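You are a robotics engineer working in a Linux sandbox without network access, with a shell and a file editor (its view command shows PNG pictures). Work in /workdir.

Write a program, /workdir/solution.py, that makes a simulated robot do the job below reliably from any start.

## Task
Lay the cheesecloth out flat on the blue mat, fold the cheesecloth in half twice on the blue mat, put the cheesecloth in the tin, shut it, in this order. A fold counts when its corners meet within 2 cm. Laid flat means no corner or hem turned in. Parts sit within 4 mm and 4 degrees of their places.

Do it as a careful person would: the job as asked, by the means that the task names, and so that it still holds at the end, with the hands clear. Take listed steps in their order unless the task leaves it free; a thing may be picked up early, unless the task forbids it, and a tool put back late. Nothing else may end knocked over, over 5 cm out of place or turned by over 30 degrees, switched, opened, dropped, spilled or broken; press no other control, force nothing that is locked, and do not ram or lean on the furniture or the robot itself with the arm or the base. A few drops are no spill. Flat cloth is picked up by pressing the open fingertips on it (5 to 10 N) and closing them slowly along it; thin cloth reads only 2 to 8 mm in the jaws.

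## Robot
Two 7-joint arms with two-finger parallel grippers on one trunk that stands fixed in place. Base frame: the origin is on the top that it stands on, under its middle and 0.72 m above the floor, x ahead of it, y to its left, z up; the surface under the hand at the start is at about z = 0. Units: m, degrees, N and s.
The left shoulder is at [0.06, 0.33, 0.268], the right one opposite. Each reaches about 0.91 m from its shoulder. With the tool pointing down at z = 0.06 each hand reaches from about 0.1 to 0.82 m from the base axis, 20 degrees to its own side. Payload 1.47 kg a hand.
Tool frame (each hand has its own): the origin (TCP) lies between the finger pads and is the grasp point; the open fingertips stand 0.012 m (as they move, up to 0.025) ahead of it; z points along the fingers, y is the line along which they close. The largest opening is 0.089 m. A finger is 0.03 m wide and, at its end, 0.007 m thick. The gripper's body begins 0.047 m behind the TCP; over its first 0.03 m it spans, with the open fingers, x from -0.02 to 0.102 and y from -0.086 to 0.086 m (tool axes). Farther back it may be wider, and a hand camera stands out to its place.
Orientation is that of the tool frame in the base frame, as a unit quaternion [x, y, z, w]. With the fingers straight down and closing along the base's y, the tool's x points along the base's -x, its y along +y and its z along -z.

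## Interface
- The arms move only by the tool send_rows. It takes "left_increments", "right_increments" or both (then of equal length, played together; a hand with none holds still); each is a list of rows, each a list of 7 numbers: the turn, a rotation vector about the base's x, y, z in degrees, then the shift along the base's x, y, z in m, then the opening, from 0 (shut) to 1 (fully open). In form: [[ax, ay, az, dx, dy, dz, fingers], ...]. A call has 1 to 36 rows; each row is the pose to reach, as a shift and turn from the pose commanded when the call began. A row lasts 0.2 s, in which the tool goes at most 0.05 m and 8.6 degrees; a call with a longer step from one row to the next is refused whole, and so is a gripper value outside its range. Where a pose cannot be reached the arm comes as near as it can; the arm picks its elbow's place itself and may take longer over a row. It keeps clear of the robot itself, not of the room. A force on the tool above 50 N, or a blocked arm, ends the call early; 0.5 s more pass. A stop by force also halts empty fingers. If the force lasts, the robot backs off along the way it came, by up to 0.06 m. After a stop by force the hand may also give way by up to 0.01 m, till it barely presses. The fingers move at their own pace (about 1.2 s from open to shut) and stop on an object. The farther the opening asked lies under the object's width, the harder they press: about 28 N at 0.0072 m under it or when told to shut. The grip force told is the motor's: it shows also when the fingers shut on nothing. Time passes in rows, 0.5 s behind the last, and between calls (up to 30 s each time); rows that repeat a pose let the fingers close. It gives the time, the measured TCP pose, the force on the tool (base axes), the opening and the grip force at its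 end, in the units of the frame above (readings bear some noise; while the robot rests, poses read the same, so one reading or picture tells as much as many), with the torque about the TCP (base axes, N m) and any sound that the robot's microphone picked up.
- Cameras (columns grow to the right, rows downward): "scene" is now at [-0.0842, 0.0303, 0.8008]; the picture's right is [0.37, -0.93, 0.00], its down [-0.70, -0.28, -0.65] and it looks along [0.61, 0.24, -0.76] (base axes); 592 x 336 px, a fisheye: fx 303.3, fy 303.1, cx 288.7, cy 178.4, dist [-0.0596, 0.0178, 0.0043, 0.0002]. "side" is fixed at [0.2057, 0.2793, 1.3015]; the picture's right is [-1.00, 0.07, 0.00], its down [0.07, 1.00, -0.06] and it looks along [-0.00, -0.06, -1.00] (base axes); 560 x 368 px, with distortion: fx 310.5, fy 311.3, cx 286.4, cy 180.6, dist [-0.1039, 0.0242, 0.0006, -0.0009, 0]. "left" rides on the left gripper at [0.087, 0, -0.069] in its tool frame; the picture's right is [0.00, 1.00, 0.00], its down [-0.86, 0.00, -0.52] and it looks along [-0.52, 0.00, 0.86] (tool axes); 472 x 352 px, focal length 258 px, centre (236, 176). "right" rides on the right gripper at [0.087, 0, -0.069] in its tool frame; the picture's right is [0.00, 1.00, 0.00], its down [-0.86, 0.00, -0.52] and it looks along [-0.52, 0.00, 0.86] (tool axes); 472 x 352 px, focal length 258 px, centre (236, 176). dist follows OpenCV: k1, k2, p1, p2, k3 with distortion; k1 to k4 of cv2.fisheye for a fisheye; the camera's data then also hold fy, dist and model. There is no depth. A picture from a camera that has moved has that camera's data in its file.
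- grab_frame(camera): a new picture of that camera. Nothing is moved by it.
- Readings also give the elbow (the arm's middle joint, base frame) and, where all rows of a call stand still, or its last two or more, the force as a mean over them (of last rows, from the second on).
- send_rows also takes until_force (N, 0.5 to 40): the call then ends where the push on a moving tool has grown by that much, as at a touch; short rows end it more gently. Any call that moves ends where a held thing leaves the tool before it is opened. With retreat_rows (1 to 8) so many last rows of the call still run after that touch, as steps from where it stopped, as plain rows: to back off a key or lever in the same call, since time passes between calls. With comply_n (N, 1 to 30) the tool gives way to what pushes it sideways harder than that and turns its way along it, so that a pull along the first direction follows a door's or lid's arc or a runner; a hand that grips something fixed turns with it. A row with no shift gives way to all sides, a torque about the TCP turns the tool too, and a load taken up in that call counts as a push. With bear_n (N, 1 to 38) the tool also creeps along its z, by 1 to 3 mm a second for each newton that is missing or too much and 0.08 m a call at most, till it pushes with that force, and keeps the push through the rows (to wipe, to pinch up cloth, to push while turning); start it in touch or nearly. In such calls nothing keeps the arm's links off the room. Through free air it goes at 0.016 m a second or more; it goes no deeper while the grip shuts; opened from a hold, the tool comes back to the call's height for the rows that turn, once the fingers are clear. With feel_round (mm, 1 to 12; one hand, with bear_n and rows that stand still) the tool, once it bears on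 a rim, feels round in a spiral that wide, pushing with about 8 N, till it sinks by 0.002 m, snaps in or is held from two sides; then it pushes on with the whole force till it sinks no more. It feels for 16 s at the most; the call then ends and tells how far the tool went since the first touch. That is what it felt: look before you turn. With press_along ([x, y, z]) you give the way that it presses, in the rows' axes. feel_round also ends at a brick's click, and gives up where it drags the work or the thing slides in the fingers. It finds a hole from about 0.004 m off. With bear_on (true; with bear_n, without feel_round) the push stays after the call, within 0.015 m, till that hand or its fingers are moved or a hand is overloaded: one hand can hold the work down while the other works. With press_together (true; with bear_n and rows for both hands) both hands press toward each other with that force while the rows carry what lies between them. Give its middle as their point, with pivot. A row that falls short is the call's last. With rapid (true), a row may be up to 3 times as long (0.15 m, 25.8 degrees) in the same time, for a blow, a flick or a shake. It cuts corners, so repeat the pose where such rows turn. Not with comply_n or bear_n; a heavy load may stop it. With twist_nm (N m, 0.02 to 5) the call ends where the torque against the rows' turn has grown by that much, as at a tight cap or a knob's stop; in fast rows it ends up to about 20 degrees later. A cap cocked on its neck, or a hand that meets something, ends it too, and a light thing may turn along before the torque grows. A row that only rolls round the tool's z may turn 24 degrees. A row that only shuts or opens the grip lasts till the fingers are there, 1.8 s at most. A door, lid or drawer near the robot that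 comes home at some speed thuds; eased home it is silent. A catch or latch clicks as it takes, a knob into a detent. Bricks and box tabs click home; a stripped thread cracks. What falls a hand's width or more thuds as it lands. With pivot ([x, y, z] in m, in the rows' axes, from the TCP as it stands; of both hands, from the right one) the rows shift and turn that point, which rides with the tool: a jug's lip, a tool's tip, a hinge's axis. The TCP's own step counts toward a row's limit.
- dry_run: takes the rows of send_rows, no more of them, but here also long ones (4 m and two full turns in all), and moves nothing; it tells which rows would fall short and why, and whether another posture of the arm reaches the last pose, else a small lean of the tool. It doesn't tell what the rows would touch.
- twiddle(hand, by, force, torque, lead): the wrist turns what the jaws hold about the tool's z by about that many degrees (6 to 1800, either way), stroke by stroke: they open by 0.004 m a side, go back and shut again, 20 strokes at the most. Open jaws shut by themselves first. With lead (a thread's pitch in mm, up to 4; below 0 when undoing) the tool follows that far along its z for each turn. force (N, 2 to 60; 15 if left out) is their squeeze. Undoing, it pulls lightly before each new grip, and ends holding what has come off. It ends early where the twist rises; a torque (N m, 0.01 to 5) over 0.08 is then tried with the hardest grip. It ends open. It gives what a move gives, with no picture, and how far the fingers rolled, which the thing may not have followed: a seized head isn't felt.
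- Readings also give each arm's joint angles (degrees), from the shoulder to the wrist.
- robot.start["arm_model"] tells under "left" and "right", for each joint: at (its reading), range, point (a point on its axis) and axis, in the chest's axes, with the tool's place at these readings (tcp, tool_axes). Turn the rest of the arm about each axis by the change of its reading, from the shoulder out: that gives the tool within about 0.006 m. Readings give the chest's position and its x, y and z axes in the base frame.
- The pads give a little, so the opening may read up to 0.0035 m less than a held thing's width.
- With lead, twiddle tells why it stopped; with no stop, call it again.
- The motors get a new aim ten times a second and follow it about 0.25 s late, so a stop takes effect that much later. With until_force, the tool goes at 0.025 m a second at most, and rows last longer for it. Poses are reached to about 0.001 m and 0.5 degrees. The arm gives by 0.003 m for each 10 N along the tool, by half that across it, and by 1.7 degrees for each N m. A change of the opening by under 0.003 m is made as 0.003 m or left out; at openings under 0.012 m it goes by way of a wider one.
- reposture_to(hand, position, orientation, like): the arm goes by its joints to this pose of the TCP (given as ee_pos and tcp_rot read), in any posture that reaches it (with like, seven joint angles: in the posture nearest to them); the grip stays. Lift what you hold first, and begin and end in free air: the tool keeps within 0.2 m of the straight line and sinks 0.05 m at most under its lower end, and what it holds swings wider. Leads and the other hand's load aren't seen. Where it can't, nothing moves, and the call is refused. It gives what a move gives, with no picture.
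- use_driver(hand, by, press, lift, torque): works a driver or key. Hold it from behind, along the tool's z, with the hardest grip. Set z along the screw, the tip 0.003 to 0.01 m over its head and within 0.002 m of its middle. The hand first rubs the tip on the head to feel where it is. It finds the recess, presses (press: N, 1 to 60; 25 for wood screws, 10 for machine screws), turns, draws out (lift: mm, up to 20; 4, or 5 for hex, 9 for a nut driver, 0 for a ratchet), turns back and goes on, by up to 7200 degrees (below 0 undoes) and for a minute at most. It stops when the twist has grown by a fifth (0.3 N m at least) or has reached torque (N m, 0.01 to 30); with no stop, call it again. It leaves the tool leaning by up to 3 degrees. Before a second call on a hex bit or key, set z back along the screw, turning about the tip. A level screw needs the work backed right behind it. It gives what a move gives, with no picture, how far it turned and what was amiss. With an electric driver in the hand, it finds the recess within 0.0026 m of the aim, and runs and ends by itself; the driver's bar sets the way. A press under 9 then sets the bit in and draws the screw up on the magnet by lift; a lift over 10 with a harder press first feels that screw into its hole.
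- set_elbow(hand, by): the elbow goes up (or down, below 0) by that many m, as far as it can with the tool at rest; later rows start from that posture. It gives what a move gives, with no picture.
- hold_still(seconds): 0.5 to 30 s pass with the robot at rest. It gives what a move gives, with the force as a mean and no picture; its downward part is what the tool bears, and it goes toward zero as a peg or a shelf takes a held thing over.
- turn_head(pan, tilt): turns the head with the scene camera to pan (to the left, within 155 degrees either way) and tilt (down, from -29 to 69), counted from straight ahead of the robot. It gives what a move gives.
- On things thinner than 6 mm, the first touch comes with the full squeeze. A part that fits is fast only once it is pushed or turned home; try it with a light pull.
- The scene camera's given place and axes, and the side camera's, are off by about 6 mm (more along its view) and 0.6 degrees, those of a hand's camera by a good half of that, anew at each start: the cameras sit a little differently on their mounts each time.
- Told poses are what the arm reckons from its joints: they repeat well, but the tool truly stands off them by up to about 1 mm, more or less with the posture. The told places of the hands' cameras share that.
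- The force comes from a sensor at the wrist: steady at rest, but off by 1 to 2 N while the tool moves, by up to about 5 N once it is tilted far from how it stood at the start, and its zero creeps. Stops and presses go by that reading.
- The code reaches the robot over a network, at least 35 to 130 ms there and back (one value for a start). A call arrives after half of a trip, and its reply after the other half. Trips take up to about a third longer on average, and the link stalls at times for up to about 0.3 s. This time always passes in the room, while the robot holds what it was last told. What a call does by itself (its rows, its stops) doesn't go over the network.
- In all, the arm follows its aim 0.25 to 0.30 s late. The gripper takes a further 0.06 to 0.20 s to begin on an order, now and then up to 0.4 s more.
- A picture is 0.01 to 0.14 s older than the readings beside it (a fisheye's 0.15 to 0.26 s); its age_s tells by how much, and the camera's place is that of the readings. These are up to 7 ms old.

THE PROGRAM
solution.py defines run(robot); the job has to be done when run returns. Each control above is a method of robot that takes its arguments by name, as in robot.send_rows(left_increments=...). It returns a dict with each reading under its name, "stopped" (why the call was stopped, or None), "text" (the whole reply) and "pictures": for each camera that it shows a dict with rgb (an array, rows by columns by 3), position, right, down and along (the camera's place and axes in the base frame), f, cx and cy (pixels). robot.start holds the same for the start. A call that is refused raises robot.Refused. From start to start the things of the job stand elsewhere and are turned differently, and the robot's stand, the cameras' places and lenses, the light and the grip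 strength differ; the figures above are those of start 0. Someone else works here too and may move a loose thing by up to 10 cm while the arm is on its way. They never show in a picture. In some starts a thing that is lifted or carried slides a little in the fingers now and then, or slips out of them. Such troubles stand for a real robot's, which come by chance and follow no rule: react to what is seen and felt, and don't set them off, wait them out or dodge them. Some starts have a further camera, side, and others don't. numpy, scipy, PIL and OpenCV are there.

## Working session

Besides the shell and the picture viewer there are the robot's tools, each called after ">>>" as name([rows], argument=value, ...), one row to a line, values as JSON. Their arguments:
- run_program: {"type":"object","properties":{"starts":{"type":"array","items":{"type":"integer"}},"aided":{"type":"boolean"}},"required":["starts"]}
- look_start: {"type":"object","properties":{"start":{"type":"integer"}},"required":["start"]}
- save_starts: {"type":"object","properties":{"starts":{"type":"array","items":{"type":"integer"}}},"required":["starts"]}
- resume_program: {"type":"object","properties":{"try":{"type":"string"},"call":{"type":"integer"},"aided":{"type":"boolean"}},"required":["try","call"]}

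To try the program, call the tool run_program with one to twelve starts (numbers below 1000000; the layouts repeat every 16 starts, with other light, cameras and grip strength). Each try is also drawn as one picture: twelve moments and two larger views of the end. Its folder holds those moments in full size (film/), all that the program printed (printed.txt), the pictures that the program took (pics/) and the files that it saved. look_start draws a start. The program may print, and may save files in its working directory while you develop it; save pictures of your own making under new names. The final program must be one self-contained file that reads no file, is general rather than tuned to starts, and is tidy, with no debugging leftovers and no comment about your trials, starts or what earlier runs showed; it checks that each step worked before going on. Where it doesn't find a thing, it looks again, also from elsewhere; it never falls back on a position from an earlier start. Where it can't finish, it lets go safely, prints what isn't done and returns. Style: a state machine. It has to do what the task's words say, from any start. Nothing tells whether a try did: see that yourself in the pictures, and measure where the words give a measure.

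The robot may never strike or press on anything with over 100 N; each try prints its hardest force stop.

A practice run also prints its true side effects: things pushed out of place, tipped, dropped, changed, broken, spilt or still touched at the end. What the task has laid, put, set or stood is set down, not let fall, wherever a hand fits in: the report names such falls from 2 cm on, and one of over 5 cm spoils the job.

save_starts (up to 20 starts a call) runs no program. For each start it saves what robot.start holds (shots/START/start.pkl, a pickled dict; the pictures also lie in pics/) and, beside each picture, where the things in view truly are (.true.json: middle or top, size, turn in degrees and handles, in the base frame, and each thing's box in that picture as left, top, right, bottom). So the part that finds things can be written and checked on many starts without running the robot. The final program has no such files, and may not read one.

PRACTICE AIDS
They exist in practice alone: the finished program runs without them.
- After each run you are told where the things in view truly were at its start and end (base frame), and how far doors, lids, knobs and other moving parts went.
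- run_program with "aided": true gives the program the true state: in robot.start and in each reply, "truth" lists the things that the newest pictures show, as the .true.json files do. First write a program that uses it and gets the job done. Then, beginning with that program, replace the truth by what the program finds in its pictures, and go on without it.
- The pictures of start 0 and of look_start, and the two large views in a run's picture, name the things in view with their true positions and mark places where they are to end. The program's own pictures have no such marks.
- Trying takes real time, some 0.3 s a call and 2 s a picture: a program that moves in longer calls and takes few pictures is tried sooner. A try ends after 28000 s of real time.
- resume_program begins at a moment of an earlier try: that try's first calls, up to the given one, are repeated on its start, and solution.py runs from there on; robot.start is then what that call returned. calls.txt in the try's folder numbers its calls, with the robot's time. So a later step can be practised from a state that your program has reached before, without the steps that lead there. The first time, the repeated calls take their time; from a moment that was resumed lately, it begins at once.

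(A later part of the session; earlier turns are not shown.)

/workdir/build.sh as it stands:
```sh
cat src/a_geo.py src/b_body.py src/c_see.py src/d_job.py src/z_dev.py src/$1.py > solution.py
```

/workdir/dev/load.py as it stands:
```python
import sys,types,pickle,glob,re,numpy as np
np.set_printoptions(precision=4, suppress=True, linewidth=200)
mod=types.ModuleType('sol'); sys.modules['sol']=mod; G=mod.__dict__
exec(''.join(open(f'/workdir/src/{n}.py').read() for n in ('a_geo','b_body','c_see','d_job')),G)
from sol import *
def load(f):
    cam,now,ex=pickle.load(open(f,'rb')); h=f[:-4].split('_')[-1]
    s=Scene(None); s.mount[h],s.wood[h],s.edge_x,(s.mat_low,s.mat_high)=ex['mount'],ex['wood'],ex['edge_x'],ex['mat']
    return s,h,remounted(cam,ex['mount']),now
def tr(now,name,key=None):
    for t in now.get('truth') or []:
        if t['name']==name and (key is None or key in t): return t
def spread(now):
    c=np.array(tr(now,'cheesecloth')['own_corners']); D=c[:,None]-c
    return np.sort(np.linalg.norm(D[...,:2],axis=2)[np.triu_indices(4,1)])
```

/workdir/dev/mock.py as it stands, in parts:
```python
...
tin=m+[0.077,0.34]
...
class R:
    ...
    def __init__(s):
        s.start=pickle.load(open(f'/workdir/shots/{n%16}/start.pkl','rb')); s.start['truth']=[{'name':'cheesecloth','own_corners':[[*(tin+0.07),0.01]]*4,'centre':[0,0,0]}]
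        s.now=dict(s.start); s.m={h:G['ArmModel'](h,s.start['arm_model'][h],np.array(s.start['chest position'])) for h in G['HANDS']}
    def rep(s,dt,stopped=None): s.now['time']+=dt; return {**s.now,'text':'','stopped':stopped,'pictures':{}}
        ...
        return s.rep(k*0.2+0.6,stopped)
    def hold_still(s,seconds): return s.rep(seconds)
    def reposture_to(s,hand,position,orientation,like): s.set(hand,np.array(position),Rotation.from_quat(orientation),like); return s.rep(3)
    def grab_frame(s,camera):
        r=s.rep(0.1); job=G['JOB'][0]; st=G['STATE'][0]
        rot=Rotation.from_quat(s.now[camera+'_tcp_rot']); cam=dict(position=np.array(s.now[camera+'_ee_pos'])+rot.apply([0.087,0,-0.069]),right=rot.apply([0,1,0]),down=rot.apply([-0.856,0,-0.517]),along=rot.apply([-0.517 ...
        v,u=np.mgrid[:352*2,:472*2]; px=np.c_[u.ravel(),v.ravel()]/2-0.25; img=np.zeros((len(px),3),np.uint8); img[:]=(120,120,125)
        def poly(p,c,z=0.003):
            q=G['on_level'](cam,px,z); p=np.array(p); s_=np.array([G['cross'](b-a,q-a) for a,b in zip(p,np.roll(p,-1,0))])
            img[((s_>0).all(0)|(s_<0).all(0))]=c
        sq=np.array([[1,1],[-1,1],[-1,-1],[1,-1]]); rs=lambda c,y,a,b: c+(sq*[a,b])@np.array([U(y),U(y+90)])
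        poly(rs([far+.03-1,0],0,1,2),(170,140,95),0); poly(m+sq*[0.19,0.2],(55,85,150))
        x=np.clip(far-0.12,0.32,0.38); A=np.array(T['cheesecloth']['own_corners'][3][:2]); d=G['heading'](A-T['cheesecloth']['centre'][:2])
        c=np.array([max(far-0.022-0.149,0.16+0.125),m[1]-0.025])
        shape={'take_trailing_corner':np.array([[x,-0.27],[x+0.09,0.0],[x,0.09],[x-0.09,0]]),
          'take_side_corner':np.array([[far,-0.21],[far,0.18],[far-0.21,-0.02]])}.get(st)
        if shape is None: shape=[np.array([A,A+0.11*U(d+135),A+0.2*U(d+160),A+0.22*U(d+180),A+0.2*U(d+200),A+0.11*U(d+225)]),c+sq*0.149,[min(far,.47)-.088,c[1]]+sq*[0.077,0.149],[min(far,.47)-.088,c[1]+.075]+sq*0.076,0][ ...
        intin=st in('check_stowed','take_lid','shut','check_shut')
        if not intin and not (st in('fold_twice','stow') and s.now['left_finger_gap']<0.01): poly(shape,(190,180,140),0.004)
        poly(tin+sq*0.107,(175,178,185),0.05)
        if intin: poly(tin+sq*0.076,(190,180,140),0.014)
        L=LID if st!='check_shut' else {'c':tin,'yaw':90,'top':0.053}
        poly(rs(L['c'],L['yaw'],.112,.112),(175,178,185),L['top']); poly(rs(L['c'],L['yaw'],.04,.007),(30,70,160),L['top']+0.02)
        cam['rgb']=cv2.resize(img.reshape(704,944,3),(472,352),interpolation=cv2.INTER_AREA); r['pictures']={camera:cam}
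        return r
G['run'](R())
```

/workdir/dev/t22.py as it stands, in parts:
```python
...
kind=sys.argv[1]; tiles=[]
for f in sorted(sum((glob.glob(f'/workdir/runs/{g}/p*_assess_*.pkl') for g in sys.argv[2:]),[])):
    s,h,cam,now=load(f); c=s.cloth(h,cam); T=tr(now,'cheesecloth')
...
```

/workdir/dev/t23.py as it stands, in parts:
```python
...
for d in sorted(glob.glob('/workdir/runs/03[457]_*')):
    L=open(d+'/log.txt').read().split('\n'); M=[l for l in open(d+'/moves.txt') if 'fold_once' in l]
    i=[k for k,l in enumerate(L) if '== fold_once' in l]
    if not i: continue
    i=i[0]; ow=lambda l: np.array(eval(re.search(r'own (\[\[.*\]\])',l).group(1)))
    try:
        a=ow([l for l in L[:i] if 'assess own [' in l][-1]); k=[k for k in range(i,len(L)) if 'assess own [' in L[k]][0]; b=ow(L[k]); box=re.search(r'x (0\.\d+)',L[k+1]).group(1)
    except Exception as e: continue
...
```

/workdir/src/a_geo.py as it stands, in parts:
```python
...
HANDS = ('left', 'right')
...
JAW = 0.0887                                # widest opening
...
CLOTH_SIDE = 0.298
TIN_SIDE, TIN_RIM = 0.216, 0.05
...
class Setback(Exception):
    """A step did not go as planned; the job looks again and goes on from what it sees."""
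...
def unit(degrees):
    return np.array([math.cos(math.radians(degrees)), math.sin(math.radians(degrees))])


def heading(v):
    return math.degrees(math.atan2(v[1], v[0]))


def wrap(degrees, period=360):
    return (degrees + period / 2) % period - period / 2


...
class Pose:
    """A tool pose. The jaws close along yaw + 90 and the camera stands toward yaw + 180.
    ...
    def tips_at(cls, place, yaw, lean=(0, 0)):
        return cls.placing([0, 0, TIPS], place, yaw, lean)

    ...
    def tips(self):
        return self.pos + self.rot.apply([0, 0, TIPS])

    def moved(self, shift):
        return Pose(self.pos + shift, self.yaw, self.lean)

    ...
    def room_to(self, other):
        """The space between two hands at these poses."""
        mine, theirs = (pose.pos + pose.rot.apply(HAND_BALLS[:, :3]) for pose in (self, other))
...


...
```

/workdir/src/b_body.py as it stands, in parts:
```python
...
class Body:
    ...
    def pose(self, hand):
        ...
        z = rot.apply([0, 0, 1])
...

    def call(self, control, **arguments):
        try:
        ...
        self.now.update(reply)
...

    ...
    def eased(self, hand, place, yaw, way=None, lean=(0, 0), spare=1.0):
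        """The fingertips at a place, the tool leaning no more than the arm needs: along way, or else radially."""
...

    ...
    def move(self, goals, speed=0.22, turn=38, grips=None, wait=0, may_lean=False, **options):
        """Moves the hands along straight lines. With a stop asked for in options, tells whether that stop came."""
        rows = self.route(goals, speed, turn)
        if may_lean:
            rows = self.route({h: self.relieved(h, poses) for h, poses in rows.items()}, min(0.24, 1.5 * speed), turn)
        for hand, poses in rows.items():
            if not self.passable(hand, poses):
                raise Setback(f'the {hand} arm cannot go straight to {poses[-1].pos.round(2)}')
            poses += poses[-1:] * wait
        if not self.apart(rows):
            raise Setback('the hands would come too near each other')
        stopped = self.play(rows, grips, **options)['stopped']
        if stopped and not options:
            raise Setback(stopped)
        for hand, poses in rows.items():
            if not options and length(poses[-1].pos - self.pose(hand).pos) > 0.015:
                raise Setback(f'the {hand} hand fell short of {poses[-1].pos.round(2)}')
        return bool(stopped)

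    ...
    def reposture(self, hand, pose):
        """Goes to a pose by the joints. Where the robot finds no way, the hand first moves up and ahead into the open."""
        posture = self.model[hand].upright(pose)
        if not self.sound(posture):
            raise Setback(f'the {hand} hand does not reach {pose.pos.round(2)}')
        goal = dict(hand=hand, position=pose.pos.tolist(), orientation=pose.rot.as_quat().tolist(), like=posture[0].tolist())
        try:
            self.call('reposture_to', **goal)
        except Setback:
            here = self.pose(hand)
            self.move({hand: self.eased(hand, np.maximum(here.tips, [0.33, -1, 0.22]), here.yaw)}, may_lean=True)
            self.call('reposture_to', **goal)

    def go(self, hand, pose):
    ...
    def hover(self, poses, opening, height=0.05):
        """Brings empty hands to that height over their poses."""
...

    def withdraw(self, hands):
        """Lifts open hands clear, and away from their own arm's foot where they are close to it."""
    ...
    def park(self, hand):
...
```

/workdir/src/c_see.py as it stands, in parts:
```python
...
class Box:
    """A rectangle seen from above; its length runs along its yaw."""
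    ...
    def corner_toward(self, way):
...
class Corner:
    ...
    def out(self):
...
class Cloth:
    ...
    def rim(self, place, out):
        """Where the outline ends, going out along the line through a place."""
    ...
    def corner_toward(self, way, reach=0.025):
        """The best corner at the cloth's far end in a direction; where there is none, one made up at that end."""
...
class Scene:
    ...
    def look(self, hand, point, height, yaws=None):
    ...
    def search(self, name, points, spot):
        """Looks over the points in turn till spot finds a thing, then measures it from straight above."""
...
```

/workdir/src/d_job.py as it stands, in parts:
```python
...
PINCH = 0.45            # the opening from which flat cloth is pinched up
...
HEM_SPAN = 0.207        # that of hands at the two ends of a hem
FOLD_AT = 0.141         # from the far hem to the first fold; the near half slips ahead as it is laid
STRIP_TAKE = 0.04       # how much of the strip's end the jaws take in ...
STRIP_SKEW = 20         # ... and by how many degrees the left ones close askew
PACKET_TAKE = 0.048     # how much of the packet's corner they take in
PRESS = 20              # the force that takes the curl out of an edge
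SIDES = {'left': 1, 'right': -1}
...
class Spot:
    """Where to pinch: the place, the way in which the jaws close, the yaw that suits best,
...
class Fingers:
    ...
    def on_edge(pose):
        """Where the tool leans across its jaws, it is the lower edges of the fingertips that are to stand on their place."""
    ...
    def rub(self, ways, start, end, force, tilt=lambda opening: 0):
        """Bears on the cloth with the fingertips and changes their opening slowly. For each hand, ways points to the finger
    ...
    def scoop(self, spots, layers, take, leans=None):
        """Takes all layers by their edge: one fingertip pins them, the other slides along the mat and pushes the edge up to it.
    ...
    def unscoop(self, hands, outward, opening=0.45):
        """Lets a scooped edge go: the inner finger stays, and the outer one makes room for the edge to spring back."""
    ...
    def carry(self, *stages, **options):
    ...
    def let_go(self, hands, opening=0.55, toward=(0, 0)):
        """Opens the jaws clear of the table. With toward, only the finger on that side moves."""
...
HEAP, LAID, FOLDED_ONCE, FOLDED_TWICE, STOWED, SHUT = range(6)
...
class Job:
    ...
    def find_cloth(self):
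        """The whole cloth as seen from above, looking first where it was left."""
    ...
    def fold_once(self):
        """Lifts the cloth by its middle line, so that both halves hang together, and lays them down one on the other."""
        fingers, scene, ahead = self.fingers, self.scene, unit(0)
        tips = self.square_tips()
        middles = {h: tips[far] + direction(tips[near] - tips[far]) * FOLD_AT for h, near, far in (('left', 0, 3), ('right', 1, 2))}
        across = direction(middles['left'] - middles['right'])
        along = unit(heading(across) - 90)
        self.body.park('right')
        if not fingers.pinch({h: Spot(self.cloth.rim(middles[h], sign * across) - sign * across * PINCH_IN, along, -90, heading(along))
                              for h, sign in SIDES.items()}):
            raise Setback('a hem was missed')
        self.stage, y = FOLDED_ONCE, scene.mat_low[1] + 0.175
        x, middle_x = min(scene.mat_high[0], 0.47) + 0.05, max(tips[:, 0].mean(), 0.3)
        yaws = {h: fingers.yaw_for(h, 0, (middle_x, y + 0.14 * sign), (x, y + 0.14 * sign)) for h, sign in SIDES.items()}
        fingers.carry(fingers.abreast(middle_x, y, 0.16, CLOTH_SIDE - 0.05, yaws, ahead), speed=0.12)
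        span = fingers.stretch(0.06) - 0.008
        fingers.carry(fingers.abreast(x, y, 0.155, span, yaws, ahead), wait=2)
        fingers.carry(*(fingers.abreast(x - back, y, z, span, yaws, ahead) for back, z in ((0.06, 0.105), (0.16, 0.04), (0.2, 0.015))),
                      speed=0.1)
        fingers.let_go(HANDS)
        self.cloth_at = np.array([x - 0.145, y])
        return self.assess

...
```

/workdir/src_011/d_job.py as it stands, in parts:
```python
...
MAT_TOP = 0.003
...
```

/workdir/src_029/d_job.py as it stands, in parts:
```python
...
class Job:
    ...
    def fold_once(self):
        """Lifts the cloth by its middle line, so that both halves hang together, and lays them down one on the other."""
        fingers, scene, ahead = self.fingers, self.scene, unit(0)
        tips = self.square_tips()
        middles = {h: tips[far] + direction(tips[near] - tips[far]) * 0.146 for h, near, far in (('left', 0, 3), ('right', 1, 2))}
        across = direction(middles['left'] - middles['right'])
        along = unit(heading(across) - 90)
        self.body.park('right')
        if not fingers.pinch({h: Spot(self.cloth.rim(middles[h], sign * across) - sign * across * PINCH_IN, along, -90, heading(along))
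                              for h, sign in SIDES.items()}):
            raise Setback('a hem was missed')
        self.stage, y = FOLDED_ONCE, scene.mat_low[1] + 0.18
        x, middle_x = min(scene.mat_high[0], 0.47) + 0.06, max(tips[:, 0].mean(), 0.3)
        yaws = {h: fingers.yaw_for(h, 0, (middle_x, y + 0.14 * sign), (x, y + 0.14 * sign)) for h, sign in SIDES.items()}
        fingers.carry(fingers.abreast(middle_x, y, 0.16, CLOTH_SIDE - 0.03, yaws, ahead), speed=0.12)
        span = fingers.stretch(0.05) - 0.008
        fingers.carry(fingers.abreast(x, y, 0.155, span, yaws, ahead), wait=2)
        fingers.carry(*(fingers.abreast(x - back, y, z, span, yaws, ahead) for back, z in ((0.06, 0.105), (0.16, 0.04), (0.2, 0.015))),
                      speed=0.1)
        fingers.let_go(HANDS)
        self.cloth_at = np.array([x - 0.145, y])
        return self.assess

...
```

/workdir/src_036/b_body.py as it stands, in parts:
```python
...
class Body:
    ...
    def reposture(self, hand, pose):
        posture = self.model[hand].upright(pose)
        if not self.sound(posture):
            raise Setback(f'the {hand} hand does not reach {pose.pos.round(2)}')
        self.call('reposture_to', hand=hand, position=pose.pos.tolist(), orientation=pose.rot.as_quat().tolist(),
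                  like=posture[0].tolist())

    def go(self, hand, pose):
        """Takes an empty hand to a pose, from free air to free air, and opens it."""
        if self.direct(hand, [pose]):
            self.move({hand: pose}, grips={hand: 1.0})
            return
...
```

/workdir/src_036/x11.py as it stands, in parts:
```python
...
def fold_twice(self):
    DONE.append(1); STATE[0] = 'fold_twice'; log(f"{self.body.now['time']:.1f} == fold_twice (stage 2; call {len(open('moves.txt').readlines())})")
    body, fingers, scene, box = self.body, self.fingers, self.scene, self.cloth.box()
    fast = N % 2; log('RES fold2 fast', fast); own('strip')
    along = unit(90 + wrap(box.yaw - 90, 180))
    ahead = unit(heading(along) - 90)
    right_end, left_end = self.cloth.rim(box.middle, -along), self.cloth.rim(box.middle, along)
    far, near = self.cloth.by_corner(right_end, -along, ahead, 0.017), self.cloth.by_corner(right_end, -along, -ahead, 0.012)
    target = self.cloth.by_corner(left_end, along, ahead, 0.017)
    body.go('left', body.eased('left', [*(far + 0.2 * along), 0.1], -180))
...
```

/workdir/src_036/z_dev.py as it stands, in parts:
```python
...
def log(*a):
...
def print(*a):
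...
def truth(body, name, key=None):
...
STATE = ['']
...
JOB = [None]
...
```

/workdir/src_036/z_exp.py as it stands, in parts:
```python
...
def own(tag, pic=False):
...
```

```bash
cd /workdir; sed -n '/def fold_twice/,/def stow/p' src_029/d_job.py; cd dev; cat > t24.py <<'EOF'
from load import *
for d in sorted(sum((glob.glob(f'/workdir/runs/{g}') for g in sys.argv[1:]),[])):
    L=open(d+'/log.txt').read().split('\n'); out=[]
    ow=lambda l: np.array(eval(re.search(r'own (\[\[.*\]\])',l).group(1)))
    for tag,pat in (('== fold_twice','assess own ['),('== check_stowed','check_stowed own [')):
        i=[k for k,l in enumerate(L) if tag in l]
        k=i and [k for k in range(i[0],len(L)) if pat in L[k]]
        if k:
            c=ow(L[k[0]]); D=c[:,None]-c
            out.append('%-44s 2D %3.0f 3D %3.0f'%(str(((c[1:]-c[0])*1e3).round().astype(int).tolist()).replace(' ',''),np.linalg.norm(D[...,:2],axis=2).max()*1e3,np.linalg.norm(D,axis=2).max()*1e3))
    print(d[14:],' | '.join(out))
EOF
python3 t24.py '018_*' '02[01]_*' '029_*' '03[045]_*'
```

```text
    def fold_twice(self):
        """Lifts the strip by its right end, lays half of it down again toward the left, and brings the held end back
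        onto the other. The left hand takes the far corner; the hands lean apart, which keeps the arms clear of each other."""
        body, fingers, scene, cloth, box = self.body, self.fingers, self.scene, self.cloth, self.cloth.box()
        along = unit(90 + wrap(box.yaw - 90, 180))
        ahead, end = unit(heading(along) - 90), cloth.rim(box.middle, -along)
        far, near = (cloth.rim(end + 0.03 * along, side) - 0.03 * along for side in (ahead, -ahead))
        spots = {'left': Spot(cloth.rim(far - 0.02 * ahead, -along), along, -180, 90),
                 'right': Spot(cloth.rim(near + 0.012 * ahead, -along), along, 0, 90)}
        body.go('left', body.eased('left', [*(far + 0.2 * along), 0.1], -180))
        down = fingers.scoop(spots, STRIP_TAKE, {'left': 4 * along, 'right': 3 * along + 14 * ahead})
        start, beside = down['left'].tips[:2], (down['right'].tips - down['left'].tips)[:2] @ ahead

        def at(place, z, pitch=-12, turn=0.0):
            side, left = unit(turn), unit(turn + 90)
            return {'left': Pose.tips_at([*place, z], turn - 180, pitch * left - 6 * side),
                    'right': Pose.tips_at([*(place + beside * side), z + 0.002], turn, 7 * left + 14 * side)}

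        fingers.carry(at(start + 0.005 * along, 0.025, 0, heading(ahead)), at(start + 0.04 * along, 0.07, -4), speed=0.1)
        if fingers.left_lying(spots['left']):
            print('LEFT LYING')
        self.stage, x, y = FOLDED_TWICE, min(scene.mat_high[0], 0.47) - 0.035, scene.mat_low[1] + 0.02
        fingers.carry(at((x, y + 0.1), 0.2), at((x, y + 0.02), 0.29), at((x, y), 0.30), speed=0.12, wait=3)
        fingers.carry(at((x, y + 0.04), 0.27), at((x, y + 0.14), 0.2), at((x, y + 0.24), 0.125), at((x, y + 0.24), 0.10),
                      at((x, y + 0.16), 0.085, -6), speed=0.1)
        cloth = scene.cloth('left', scene.camera('left'))
        if cloth is None:
            raise Setback('the cloth is not in sight')
        corner = cloth.tip_toward(unit(-45))
        target = cloth.rim(cloth.rim(corner + [0, 0.025], unit(0)) - [0.02, 0], unit(-90)) + [0, STRIP_TAKE]
        fingers.carry(at(target + [0, 0.02], 0.045, -6), at(target, 0.025, -6), at(target, 0.013, -6), speed=0.06)
        fingers.unscoop(HANDS, unit(-90))
        body.move({hand: body.pose(hand).moved(0.06 * UP) for hand in HANDS})
        body.move({'right': body.pose('right').moved([0, -0.2, 0.04])})
        self.cloth_at = target + [-0.055, 0.045]
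        return self.assess

    # ---- the tin

    def stow(self):
018_start101 
018_start102 [[1,-12,16],[-3,0,-1],[3,-4,-1]]             2D  13 3D  21 | [[-4,-9,4],[28,-166,48],[0,-7,0]]            2D 168 3D 175
018_start104 [[5,-4,1],[-5,2,3],[-5,-16,7]]               2D  18 3D  18 | [[10,15,0],[16,15,1],[10,-7,6]]              2D  23 3D  23
018_start105 [[4,-1,9],[-8,-291,3],[0,-297,0]]            2D 297 3D 297 | [[-18,54,0],[-7,55,0],[-1,44,1]]             2D  57 3D  57
018_start106 [[2,-2,1],[-8,25,0],[-3,4,15]]               2D  29 3D  29 | [[-35,-26,0],[76,-26,2],[94,-1,3]]           2D 131 3D 131
018_start107 
018_start108 [[11,-3,0],[8,-1,12],[-64,-116,5]]           2D 136 3D 136
018_start109 [[3,-2,1],[3,4,2],[5,-12,7]]                 2D  16 3D  17 | [[15,5,0],[14,10,1],[19,-13,1]]              2D  24 3D  24
018_start110 [[7,-3,1],[1,6,7],[-62,-73,25]]              2D 101 3D 103 | [[13,3,0],[14,5,1],[-51,-75,4]]              2D 103 3D 103
018_start111 [[5,-2,1],[-3,24,0],[0,10,12]]               2D  27 3D  27
018_start112 [[8,-2,0],[-5,14,12],[-61,-99,16]]           2D 126 3D 126
018_start113 [[7,-4,0],[3,-1,9],[-70,-113,5]]             2D 134 3D 134 | [[19,-9,0],[15,-7,8],[-67,-118,6]]           2D 139 3D 139
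020_start113 
020_start114 [[2,-1,1],[-4,0,3],[-97,-127,13]]            2D 160 3D 161 | [[4,-3,2],[-1,6,15],[-98,-152,-2]]           2D 185 3D 186
020_start116 [[1,-1,1],[-10,13,0],[-22,-19,12]]           2D  34 3D  36 | [[-7,-30,-1],[0,-8,-20],[-1,-14,-7]]         2D  31 3D  31
020_start118 [[3,-2,1],[-9,5,3],[-37,-13,19]]             2D  41 3D  45
020_start125 [[1,-1,1],[-6,3,7],[-18,-24,23]]             2D  30 3D  38 | [[-1,2,0],[-7,10,4],[-6,-4,22]]              2D  14 3D  23
020_start126 [[3,-2,1],[-6,4,2],[-21,-20,14]]             2D  30 3D  33 | [[12,3,-4],[6,16,9],[-7,-9,7]]               2D  28 3D  28
021_start114 [[119,28,0],[118,40,2],[11,90,5]]            2D 125 3D 125
021_start116 [[11,38,-1],[7,20,3],[-3,19,2]]              2D  40 3D  40
021_start118 [[15,28,-1],[10,15,7],[2,13,0]]              2D  32 3D  32
021_start119 [[13,24,0],[8,12,4],[6,13,1]]                2D  27 3D  27
021_start125 
021_start126 
029_start116 
030_start142 [[4,-4,1],[2,0,6],[2,-23,8]]                 2D  23 3D  24 | [[3,-4,1],[2,-1,6],[4,-10,19]]               2D  11 3D  22
030_start143 [[8,-6,0],[13,-1,0],[9,-27,19]]              2D  28 3D  34
030_start144 [[7,-3,0],[10,-7,15],[7,-16,17]]             2D  17 3D  24 | [[8,1,-7],[15,-3,13],[13,-10,13]]            2D  16 3D  23
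030_start146 [[12,-3,3],[14,-9,18],[5,-28,17]]            2D  28 3D  33 | [[5,-7,10],[3,-4,29],[2,-11,22]]             2D  11 3D  29
030_start148 [[4,-7,10],[11,-6,15],[6,-13,16]]            2D  14 3D  21 | [[1,-6,9],[6,-4,23],[7,-9,23]]               2D  11 3D  26
030_start150 
034_start150 [[8,-1,0],[5,2,8],[2,-4,13]]                 2D   8 3D  15 | [[9,2,3],[16,7,9],[15,-4,12]]                2D  17 3D  20
034_start151 [[1,-1,2],[-7,3,5],[-2,-12,20]]              2D  16 3D  23 | [[3,5,0],[-3,8,0],[1,6,15]]                  2D   9 3D  16
034_start152 [[7,-3,0],[7,0,10],[1,-6,13]]                2D   8 3D  15 | [[-20,27,0],[-11,37,10],[-13,31,14]]         2D  39 3D  40
034_start153 [[8,0,2],[3,0,4],[6,-20,23]]                 2D  21 3D  31 | [[-16,-19,0],[5,10,-2],[9,5,15]]             2D  36 3D  38
034_start154 [[8,0,0],[6,0,2],[-4,-2,17]]                 2D  12 3D  21 | [[9,-5,0],[22,10,0],[17,8,15]]               2D  24 3D  24
034_start155 [[2,-1,1],[-9,-7,8],[-14,-12,20]]            2D  19 3D  27 | [[4,2,0],[-6,-3,11],[-7,-3,14]]              2D  12 3D  18
034_start156 
034_start157 [[3,-1,1],[-4,1,13],[-9,-10,20]]             2D  15 3D  24 | [[4,4,0],[2,7,11],[1,1,14]]                  2D   7 3D  15
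034_start158 [[2,-3,1],[-1,1,3],[-71,-105,5]]             2D 127 3D 127 | [[-4,-13,1],[-3,6,9],[-75,-106,10]]          2D 133 3D 133
034_start159 [[3,-2,3],[-3,-2,4],[-116,-135,12]]          2D 178 3D 179 | [[-23,63,0],[-14,74,14],[-148,-45,16]]       2D 179 3D 179
034_start162 [[4,-2,1],[5,2,8],[2,-8,15]]                 2D  10 3D  17 | [[4,-2,0],[8,4,13],[9,-8,16]]                2D  12 3D  20
034_start163 [[5,-2,0],[3,1,10],[-5,-3,15]]               2D  10 3D  18 | [[-3,-12,1],[10,7,15],[9,0,16]]              2D  23 3D  27
035_start164 [[5,-2,1],[2,7,9],[1,0,15]]                  2D   9 3D  15 | [[-16,-27,2],[8,3,12],[1,-12,16]]            2D  38 3D  40
035_start165 [[5,-1,1],[5,-5,10],[-4,-7,13]]              2D  11 3D  16 | [[6,0,1],[7,1,12],[7,-4,17]]                 2D   8 3D  19
035_start166 [[-1,2,1],[7,-2,9],[-19,-35,19]]             2D  42 3D  45 | [[-2,3,1],[2,0,4],[-13,-24,20]]              2D  29 3D  35
035_start167 [[3,-2,1],[1,0,7],[-5,-6,18]]                2D   9 3D  20 | [[6,2,1],[8,4,2],[5,-4,20]]                  2D   9 3D  21
035_start168 [[6,2,3],[9,-1,12],[5,-11,17]]               2D  13 3D  21 | [[6,0,3],[15,7,7],[23,-4,26]]                2D  23 3D  35
035_start169 [[7,1,2],[5,1,15],[-4,-15,18]]               2D  19 3D  25
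035_start170 [[3,-1,3],[-2,2,11],[-1,-1,16]]              2D   6 3D  16 | [[3,3,1],[3,7,9],[4,3,13]]                   2D   8 3D  14
035_start171 
035_start172 
035_start173 [[13,-7,2],[7,3,10],[-18,-9,15]]             2D  31 3D  34
035_start174 [[4,-2,0],[2,2,1],[-9,-7,15]]                2D  14 3D  20 | [[2,4,0],[0,9,6],[1,3,14]]                   2D   9 3D  14
035_start177 
```

```bash
cd /workdir; python3 - <<'EOF'
def sub(f, a, b, n=1):
    s=open(f).read(); assert s.count(a)==n, (f,a,s.count(a)); open(f,'w').write(s.replace(a,b))
B,C,D='src/b_body.py','src/c_see.py','src/d_job.py'
sub(B,'''Where the robot finds no way, the hand first moves up and ahead into the open."""''','''Where the robot finds no such way, it goes in straight lines, first up and ahead."""''')
sub(B,'''        goal = dict(hand=hand, position=pose.pos.tolist(), orientation=pose.rot.as_quat().tolist(), like=posture[0].tolist())
        try:
            self.call('reposture_to', **goal)
        except Setback:
            here = self.pose(hand)
            self.move({hand: self.eased(hand, np.maximum(here.tips, [0.33, -1, 0.22]), here.yaw)}, may_lean=True)
            self.call('reposture_to', **goal)
''','''        try:
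            self.call('reposture_to', hand=hand, position=pose.pos.tolist(), orientation=pose.rot.as_quat().tolist(),
                      like=posture[0].tolist())
        except Setback:
            here = self.pose(hand)
            self.move({hand: [self.eased(hand, np.maximum(here.tips, [0.3, -1, 0.18]), here.yaw), pose]}, may_lean=True)
''')
sub(B,'''        if stopped and not options:
            raise Setback(stopped)
''','''        if stopped and 'left the tool' in stopped and all(self.grip[hand] > 0 for hand in rows):
            return self.move(goals, speed, turn, grips, wait, may_lean, **options)     # open jaws have merely come off the cloth
        if stopped and not options:
            raise Setback(stopped)
''')
sub(D,"FOLD_AT = 0.141         # from the far hem to the first fold; the near half slips ahead as it is laid\n","")
sub(D,"tips[far]) * FOLD_AT","tips[far]) * 0.146")
sub(D,"PRESS = 20 ","PRESS = 10 ")
EOF
grep -n -B3 -A3 "reposture_to was" runs/037_start176/log.txt | cut -c1-200 | head -20; sed -n 125,130p runs/037_start176/moves.txt | cut -c1-220; grep -n "" runs/037_start183/calls.txt | sed -n 74,82p | cut -c1-120; sed -n 75,79p runs/037_start183/moves.txt | cut -c1-150
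cat > src/x15.py <<'EOF'
exec(open('/workdir/src/z_exp.py').read())
def shot(tag):
    b = JOB[0].body; r = b.robot.grab_frame(camera='scene'); cv2.imwrite(f's_{tag}.png', r['pictures']['scene']['rgb'][..., ::-1])
def fold_m(self, take, off):
    body, fingers, scene, cloth, box = self.body, self.fingers, self.scene, self.cloth, self.cloth.box()
    along = unit(90 + wrap(box.yaw - 90, 180)); ahead = unit(heading(along) - 90)
    middle = (cloth.rim(box.middle, -along) + cloth.rim(box.middle, along)) / 2
    far, near = cloth.rim(middle - off * along, ahead), cloth.rim(middle, -ahead) + 0.012 * ahead
    wide = (take + 0.006) / JAW
    tilt = lambda o: math.degrees(math.atan2(0.0022, max(o * JAW, 0.008) + 0.005))
    L = Pose.tips_at([*(far - ahead * (take - wide * JAW / 2)), MAT_TOP + 0.007], heading(ahead) - 90, -tilt(wide) * ahead)
    R = fingers.on_edge(Pose.tips_at([*near, MAT_TOP + 0.008], heading(ahead), 22 * ahead))
    log('RES room', L.room_to(R))
    body.hover({'left': L}, wide); body.move({'left': L}, speed=0.1)
    fingers.rub({'left': -ahead}, wide, 0.0, 14, tilt); own('scooped')
    body.hover({'right': R}, PINCH); body.move({'right': R}, speed=0.1)
    fingers.rub({'right': np.zeros(2)}, PINCH, 0.0, 8); own('pinched'); shot('pinched')
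    down = {h: body.pose(h) for h in HANDS}
    def at(dy, z): return {h: p.moved([*(along * dy), z - p.tips[2]]) for h, p in down.items()}
    fingers.carry(at(0, 0.06), speed=0.08); own('tent', True); shot('tent')
    fingers.carry(at(-0.02, 0.165), speed=0.1)
    fingers.carry(at(-0.14, 0.165), speed=0.12, wait=2); own('hang', True); shot('hang')
    fingers.carry(at(-0.08, 0.105), speed=0.1); own('touch'); shot('touch')
    fingers.carry(at(0.02, 0.045), at(0.06, 0.018), speed=0.1); own('land', True); shot('land')
    fingers.let_go(['right'], 0.45); fingers.unscoop(['left'], ahead)
    body.withdraw(['left']); own('freed')
    body.move({'right': body.pose('right').moved([0, -0.25, 0.04])}, may_lean=True)
    self.stage, self.cloth_at = FOLDED_TWICE, middle
def stow_c(self, out0, take):
    body, fingers, scene, box = self.body, self.fingers, self.scene, self.cloth.box()
    self.tin = Box(np.array(truth(body, 'blue mat')['top'][:2]) + [0.077, 0.34], 0, TIN_SIDE, TIN_SIDE)
    out, drop = unit(wrap(box.yaw, 90) + out0), CLOTH_SIDE / math.sqrt(2) + 0.005 - take
    down = fingers.scoop({'left': Spot(self.cloth.rim(box.corner_toward(out), out), -out, -180, heading(-out))}, 4, take); own('scooped')
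    here = down['left']
    fingers.carry({'left': body.eased('left', [*(here.tips[:2] - out * 0.1), drop + 0.08], here.yaw)}, speed=0.1); own('lifted'); shot('lifted')
    def over_tin(offset, z, lean):
        diagonal, yaw = unit(self.tin.yaw + out0), here.yaw + wrap(self.tin.yaw + out0 - heading(out))
        return {'left': body.eased('left', [*(self.tin.middle + diagonal * offset), z], yaw, lean=-lean * diagonal, spare=0.4)}
    end, diagonal = 0.1 - take, unit(self.tin.yaw + out0)
    fingers.carry(over_tin(-0.095, drop + 0.08, 15), speed=0.12, wait=3); own('over'); shot('over')
    fingers.carry(*(over_tin(offset, z, 15) for offset, z in ((-0.095, drop + 0.025), (-0.06, drop - 0.025))), speed=0.08); own('touch'); shot('tin')
    fingers.carry(*(over_tin(offset, z, 15) for offset, z in ((end - 0.047, 0.075), (end - 0.012, 0.04), (end, 0.016))), speed=0.08); own('land')
    fingers.unscoop(['left'], diagonal, 0.3); body.withdraw(['left']); own('freed')
    scene.look('left', self.tin.middle, 0.3); own('end')
def _run(robot):
    job = self = resumed(robot, '037'); job.stage = FOLDED_ONCE; STATE[0] = 'x'
    job.body.call('turn_head', pan=25, tilt=55)
    try:
        job.cloth = job.find_cloth(); own('strip')
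        fold_m(job, 0.04, 0.015)
        STATE[0] = 'assess'; job.cloth = job.find_cloth(); own('packet'); STATE[0] = 'x'
        stow_c(job, 135, 0.04)
    finally:
        os.system('grep RES log.txt | cut -c1-130 >> printed.txt')
EOF
sh build.sh x15; cat > dev/mockx.py <<'EOF'
"""runs a resume experiment on the kinematic stand-in"""
import sys,re
s=open('/workdir/dev/mock.py').read().replace("G['run'](R())","")
s=s.replace("    def hold_still","    def turn_head(s,**a): return s.rep(1)\n    def hold_still").replace("    def grab_frame(s,camera):\n","    def grab_frame(s,camera):\n        if camera=='scene': return {'pictures':{'scene':{'rgb':np.zeros((4,4,3),np.uint8)}}}\n")
s=s.replace("'centre':[0,0,0]}]","'centre':[*m,0]},{'name':'blue mat','top':[*m,0]}]")
exec(s)
def resumed(robot,tag):
    job=G['Job'](robot); sc=job.scene; sc.mat_low,sc.mat_high,sc.edge_x=m-[.19,.2],m+[.19,.2],far+.03; sc.wood={'left':-0.47,'right':-0.47}
    job.surveyed=True; job.body.elbow_limit=far-0.58; job.cloth_at=m+[0.1,0]; job.body.park('left'); job.body.park('right'); return job
G['resumed']=resumed; G['run'](R()); print(open('log.txt').read()[-1500:])
EOF
python3 dev/mockx.py 183 | cut -c1-150 | tail -30
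```

```text
97-     C([ 0.2832 -0.2526] ang 98 out 178 run 30,24 sc 0.56)
98-     C([ 0.3397 -0.1436] ang 120 out 168 run 16,27 sc 0.03)
99-     room -0.014
100:PRINT take_trailing_corner: reposture_to was refused: it found no way there; nothing moved
101-248.8 == recover (stage 0; call 124)
102-256.7 == assess (stage 0; call 128)
103-258.2 pic 24 assess own [[0.37, -0.117, 0.015], [0.386, -0.113, 0.002], [0.36, -0.184, 0.001], [0.354, -0.143, 0.017]] open 0.24 top 0.046
251.6 +2.8 reposture_to reposture<go<park<free_hands<clear<recover | l [0.3797 0.56   0.2   ] -150 [-0. -0.] g88.7 J[-34, -14, -2, 132, 0, 62, -5] F[-0.1, 0.2, 0.0]
252.7 +1.1 send_rows move<free_hands<clear<recover | r [ 0.3801 -0.2802  0.0154] -129 [-0. -0.] g2.0 J[24, -4, -16, 159, -3, 26, -40] F[0.1, 0.3, 0.2]
255.5 +2.8 send_rows let_go<free_hands<clear<recover | r [ 0.3801 -0.2803  0.0153] -129 [-0. -0.] g40.0 J[24, -4, -16, 159, -3, 25, -40] F[0.2, 0.2, 0.1]
256.7 +1.2 send_rows move<withdraw<let_go<free_hands<clear | r [ 0.3796 -0.2801  0.105 ] -129 [ 0. -0.] g40.0 J[23, -21, -14, 154, -7, 46, -37] F[0.4, 0.4, 0.0]
258.2 +1.5 send_rows move<go<look<find_cloth<assess | r [ 0.4215 -0.2381  0.2663] -135 [0. 0.] g88.7 J[24, -21, -8, 127, -3, 73, -28] F[0.2, 0.2, 0.0]
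258.2 +0.0 grab_frame picture<camera<look<find_cloth<assess
74:74 164.6 s send_rows
75:75 166.7 s reposture_to
76:76 168.1 s send_rows
77:77 168.2 s grab_frame
78:78 169.9 s send_rows
79:79 172.8 s reposture_to
80:80 174.4 s send_rows
81:81 174.5 s grab_frame
82:82 176.1 s send_rows
166.7 +2.1 reposture_to reposture<go<look<find_cloth<assess | l [0.4207 0.2243 0.2458] -180 [-0.  0.] g48.8 J[16, -19, 1, 129, 0, 70, 16] F[0.1, 0.2, 
168.1 +1.4 send_rows set_grips<go<look<find_cloth<assess | l [0.4205 0.2243 0.2457] -180 [-0.  0.] g88.8 J[15, -19, 1, 129, 0, 70, 16] F[-0.2, 0.1, -0
168.1 +0.0 grab_frame picture<camera<look<find_cloth<assess
169.9 +1.8 send_rows move<go<fold_twice | l [0.4357 0.2761 0.0997] -180 [-0. -0.] g88.8 J[12, -8, -4, 144, -1, 44, 8] F[-0.2, 0.1, -0.1]
172.8 +2.9 reposture_to reposture<hover<scoop<fold_twice | r [0.3177 0.0891 0.1035] 0 [ 0. -0.] g88.8 J[56, 11, 2, 120, -1, 48, -121] F[0.0, 0.1, 0.2]
sol.Setback: the hands would come too near each other

['x'] 1
(0.6600000000000001), 0.01], [np.float64(0.42200000000000004), np.float64(0.6600000000000001), 0.01]] open None top None
RES hang hand [0.413 0.07  0.165] [0.422 0.66  0.01 ] [[0, 0, 0], [0, 0, 0], [0, 0, 0]] 2D 0 3D 0 g 0.003 0.003 0.0 [0.0, 0.0, 0.0]
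     room 0.034
RES touch hand [0.413 0.13  0.105] [0.422 0.66  0.01 ] [[0, 0, 0], [0, 0, 0], [0, 0, 0]] 2D 0 3D 0 g 0.003 0.003 0.0 [0.0, 0.0, 0.0]
     room 0.034
34.6 pic 4 land own [[np.float64(0.42200000000000004), np.float64(0.6600000000000001), 0.01], [np.float64(0.42200000000000004), np.float64(0.660000000
RES land hand [0.413 0.27  0.018] [0.422 0.66  0.01 ] [[0, 0, 0], [0, 0, 0], [0, 0, 0]] 2D 0 3D 0 g 0.003 0.003 0.0 [0.0, 0.0, 0.0]
     room 0.034
     room 0.008
Traceback (most recent call last):
  File "<string>", line 1569, in run
  File "<string>", line 1621, in _run
  File "<string>", line 1597, in fold_m
  File "<string>", line 335, in withdraw
  File "<string>", line 283, in move
sol.Setback: the hands would come too near each other

PRINT Traceback (most recent call last):
  File "<string>", line 1569, in run
  File "<string>", line 1621, in _run
  File "<string>", line 1597, in fold_m
  File "<string>", line 335, in withdraw
  File "<string>", line 283, in move
sol.Setback: the hands would come too near each other

PRINT ['x'] 1
```

```bash
cd /workdir; ls; cat build.sh; wc -l src/*; cat src/a_geo.py
```

```text
build.sh
dev
pics
runs
shots
solution.py
src
src_011
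src_018
src_020
src_029
src_034
src_036
start0
cat src/a_geo.py src/b_body.py src/c_see.py src/d_job.py src/z_dev.py src/$1.py > solution.py
   155 src/a_geo.py
   204 src/b_body.py
   460 src/c_see.py
   681 src/d_job.py
    67 src/x1.py
    47 src/x10.py
    81 src/x11.py
    31 src/x12.py
    20 src/x13.py
    19 src/x14.py
    54 src/x15.py
   110 src/x2.py
    95 src/x3.py
     6 src/x4.py
    47 src/x5.py
    30 src/x6.py
     6 src/x7.py
    41 src/x8.py
    42 src/x9.py
    71 src/z_dev.py
     9 src/z_exp.py
    18 src/z_resume.py
  2294 total
"""Lays a cheesecloth flat on the mat, folds it twice, puts it in the tin and shuts the tin."""
import math
from contextlib import suppress
from dataclasses import dataclass, replace

import cv2
import numpy as np
from scipy import ndimage, optimize
from scipy.spatial.transform import Rotation

HANDS = ('left', 'right')
OTHER = {'left': 'right', 'right': 'left'}
SHOULDER = {'left': np.array([0.06, 0.33]), 'right': np.array([0.06, -0.33])}
JAW = 0.0887                                # widest opening
TIPS = 0.025                                # from the TCP to the shut fingertips
EYE = np.array([0.087, 0.0, -0.069])        # the hand camera in the tool frame
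MOUNT_PLAY = np.array([0.003, 0.003, 0.004, 0.006, 0.006, 0.006])     # how far off its mount may be, m and rad
HAND_BALLS = np.array([[0, -0.035, -0.06, 0.033], [0, 0.035, -0.06, 0.033], [0, 0, -0.11, 0.045], [0.075, 0, -0.08, 0.033],
                       [0.045, 0, -0.12, 0.025], [0, 0, -0.17, 0.043], [0, 0, -0.24, 0.048]])      # x, y, z, radius
UP = np.array([0.0, 0.0, 1.0])
FINGERS_DOWN = Rotation.from_quat([0, 1, 0, 0])

MAT_TOP = 0.003
CLOTH_SIDE = 0.298
TIN_SIDE, TIN_RIM = 0.216, 0.05
LID_SIDE, LID_TOP, LID_SHUT = 0.224, 0.019, 0.056       # its top on the table and on the tin


class Setback(Exception):
    """A step did not go as planned; the job looks again and goes on from what it sees."""


# ---------------------------------------------------------------- geometry

def unit(degrees):
    return np.array([math.cos(math.radians(degrees)), math.sin(math.radians(degrees))])


def heading(v):
    return math.degrees(math.atan2(v[1], v[0]))


def wrap(degrees, period=360):
    return (degrees + period / 2) % period - period / 2


def length(v):
    return float(np.linalg.norm(v))


def direction(v):
    return v / length(v)


def cross(a, b):
    return a[..., 0] * b[..., 1] - a[..., 1] * b[..., 0]


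def azimuth(hand, point):
    return heading(np.asarray(point)[:2] - SHOULDER[hand])


def relief(hand, point, way=None):
    """The lean that eases the arm: fingertips inward at a point near the shoulder, outward at a far one.
    With way, the lean keeps to that line."""
    outward = unit(azimuth(hand, point))
    if way is not None:
        outward = way * math.copysign(1, way @ outward)
    return outward if length(np.asarray(point)[:2] - SHOULDER[hand]) > 0.45 else -outward


def wrist_yaw(hand, point, yaw):
    """The same yaw, counted within the range that the wrist has at that point."""
    middle = azimuth(hand, point) - 180
    return middle + wrap(yaw - middle)


class Pose:
    """A tool pose. The jaws close along yaw + 90 and the camera stands toward yaw + 180.
    lean is a level vector that says where the fingertips point; its length is in degrees."""

    def __init__(self, pos, yaw, lean=(0, 0)):
        self.pos, self.yaw, self.lean = np.array(pos, float), float(yaw), np.array(lean, float)
        self.rot = Rotation.from_rotvec([self.lean[1], -self.lean[0], 0], degrees=True) \
            * Rotation.from_euler('z', self.yaw, degrees=True) * FINGERS_DOWN

    @classmethod
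    def placing(cls, tool_point, place, yaw, lean=(0, 0)):
        """The pose that brings a point of the tool to a place."""
        pose = cls(place, yaw, lean)
        return pose.moved(-pose.rot.apply(tool_point))

    @classmethod
    def tips_at(cls, place, yaw, lean=(0, 0)):
        return cls.placing([0, 0, TIPS], place, yaw, lean)

    @property
    def tips(self):
        return self.pos + self.rot.apply([0, 0, TIPS])

    def moved(self, shift):
        return Pose(self.pos + shift, self.yaw, self.lean)

    def toward(self, other, share):
        return Pose(self.pos + (other.pos - self.pos) * share, self.yaw + (other.yaw - self.yaw) * share,
                    self.lean + (other.lean - self.lean) * share)

    def angle_to(self, other):
        return math.degrees((other.rot * self.rot.inv()).magnitude())

    def room_to(self, other):
        """The space between two hands at these poses."""
        mine, theirs = (pose.pos + pose.rot.apply(HAND_BALLS[:, :3]) for pose in (self, other))
        return (np.linalg.norm(mine[:, None] - theirs, axis=2) - HAND_BALLS[:, 3:] - HAND_BALLS[:, 3]).min()


class ArmModel:
    """Foresees the joint angles and the elbow's place, which the robot picks by itself."""

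    def __init__(self, hand, model, chest):
        self.hand, self.zero = hand, np.radians(model['at'])
        self.points, self.tcp = np.array(model['point']) + chest, np.array(model['tcp']) + chest
        self.axes = np.array([direction(np.array(axis)) for axis in model['axis']])
        self.tool = np.array(model['tool_axes']).T

    def forward(self, joints):
        """The TCP, the tool's axes, and a point on and the axis of each joint."""
        turn, shift, points, axes = np.eye(3), np.zeros(3), [], []
        for point, axis, angle in zip(self.points, self.axes, joints - self.zero):
            points.append(turn @ point + shift)
            axes.append(turn @ axis)
            step = cv2.Rodrigues(axis * angle)[0]
            turn, shift = turn @ step, shift + turn @ (point - step @ point)
        return turn @ self.tcp + shift, turn @ self.tool, np.array(points), np.array(axes)

    def solve(self, joints, pose, steps, movable=1.0):
        """The joints (degrees) that reach the pose with the least change, the elbow, and what error is left."""
        joints, goal = np.radians(joints), pose.rot.as_matrix()
        for _ in range(steps):
            tcp, tool, points, axes = self.forward(joints)
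            error = np.r_[pose.pos - tcp, 0.3 * cv2.Rodrigues(goal @ tool.T)[0].ravel()]
            if length(error) < 5e-4:
                break
            jacobian = np.vstack([np.cross(axes, tcp - points).T, 0.3 * axes.T]) * movable
            change = jacobian.T @ np.linalg.solve(jacobian @ jacobian.T + 1e-5 * np.eye(6), error)
            joints = joints + change / max(1, length(change) / 0.6)
        return np.degrees(joints), points[3], length(error)

    def upright(self, pose):
        """The posture for a pose that has the elbow straight above the line from shoulder to wrist."""
        side = -1 if self.hand == 'left' else 1
        bearing = azimuth(self.hand, pose.pos - pose.rot.apply([0, 0, 0.25]))
        guess = [side * bearing, 0, 0, 120, 0, 60, -side * (pose.yaw - bearing + 180)]
        return self.solve(guess, pose, 14, np.array([1, 1, 0, 1, 1, 1, 1]))
```

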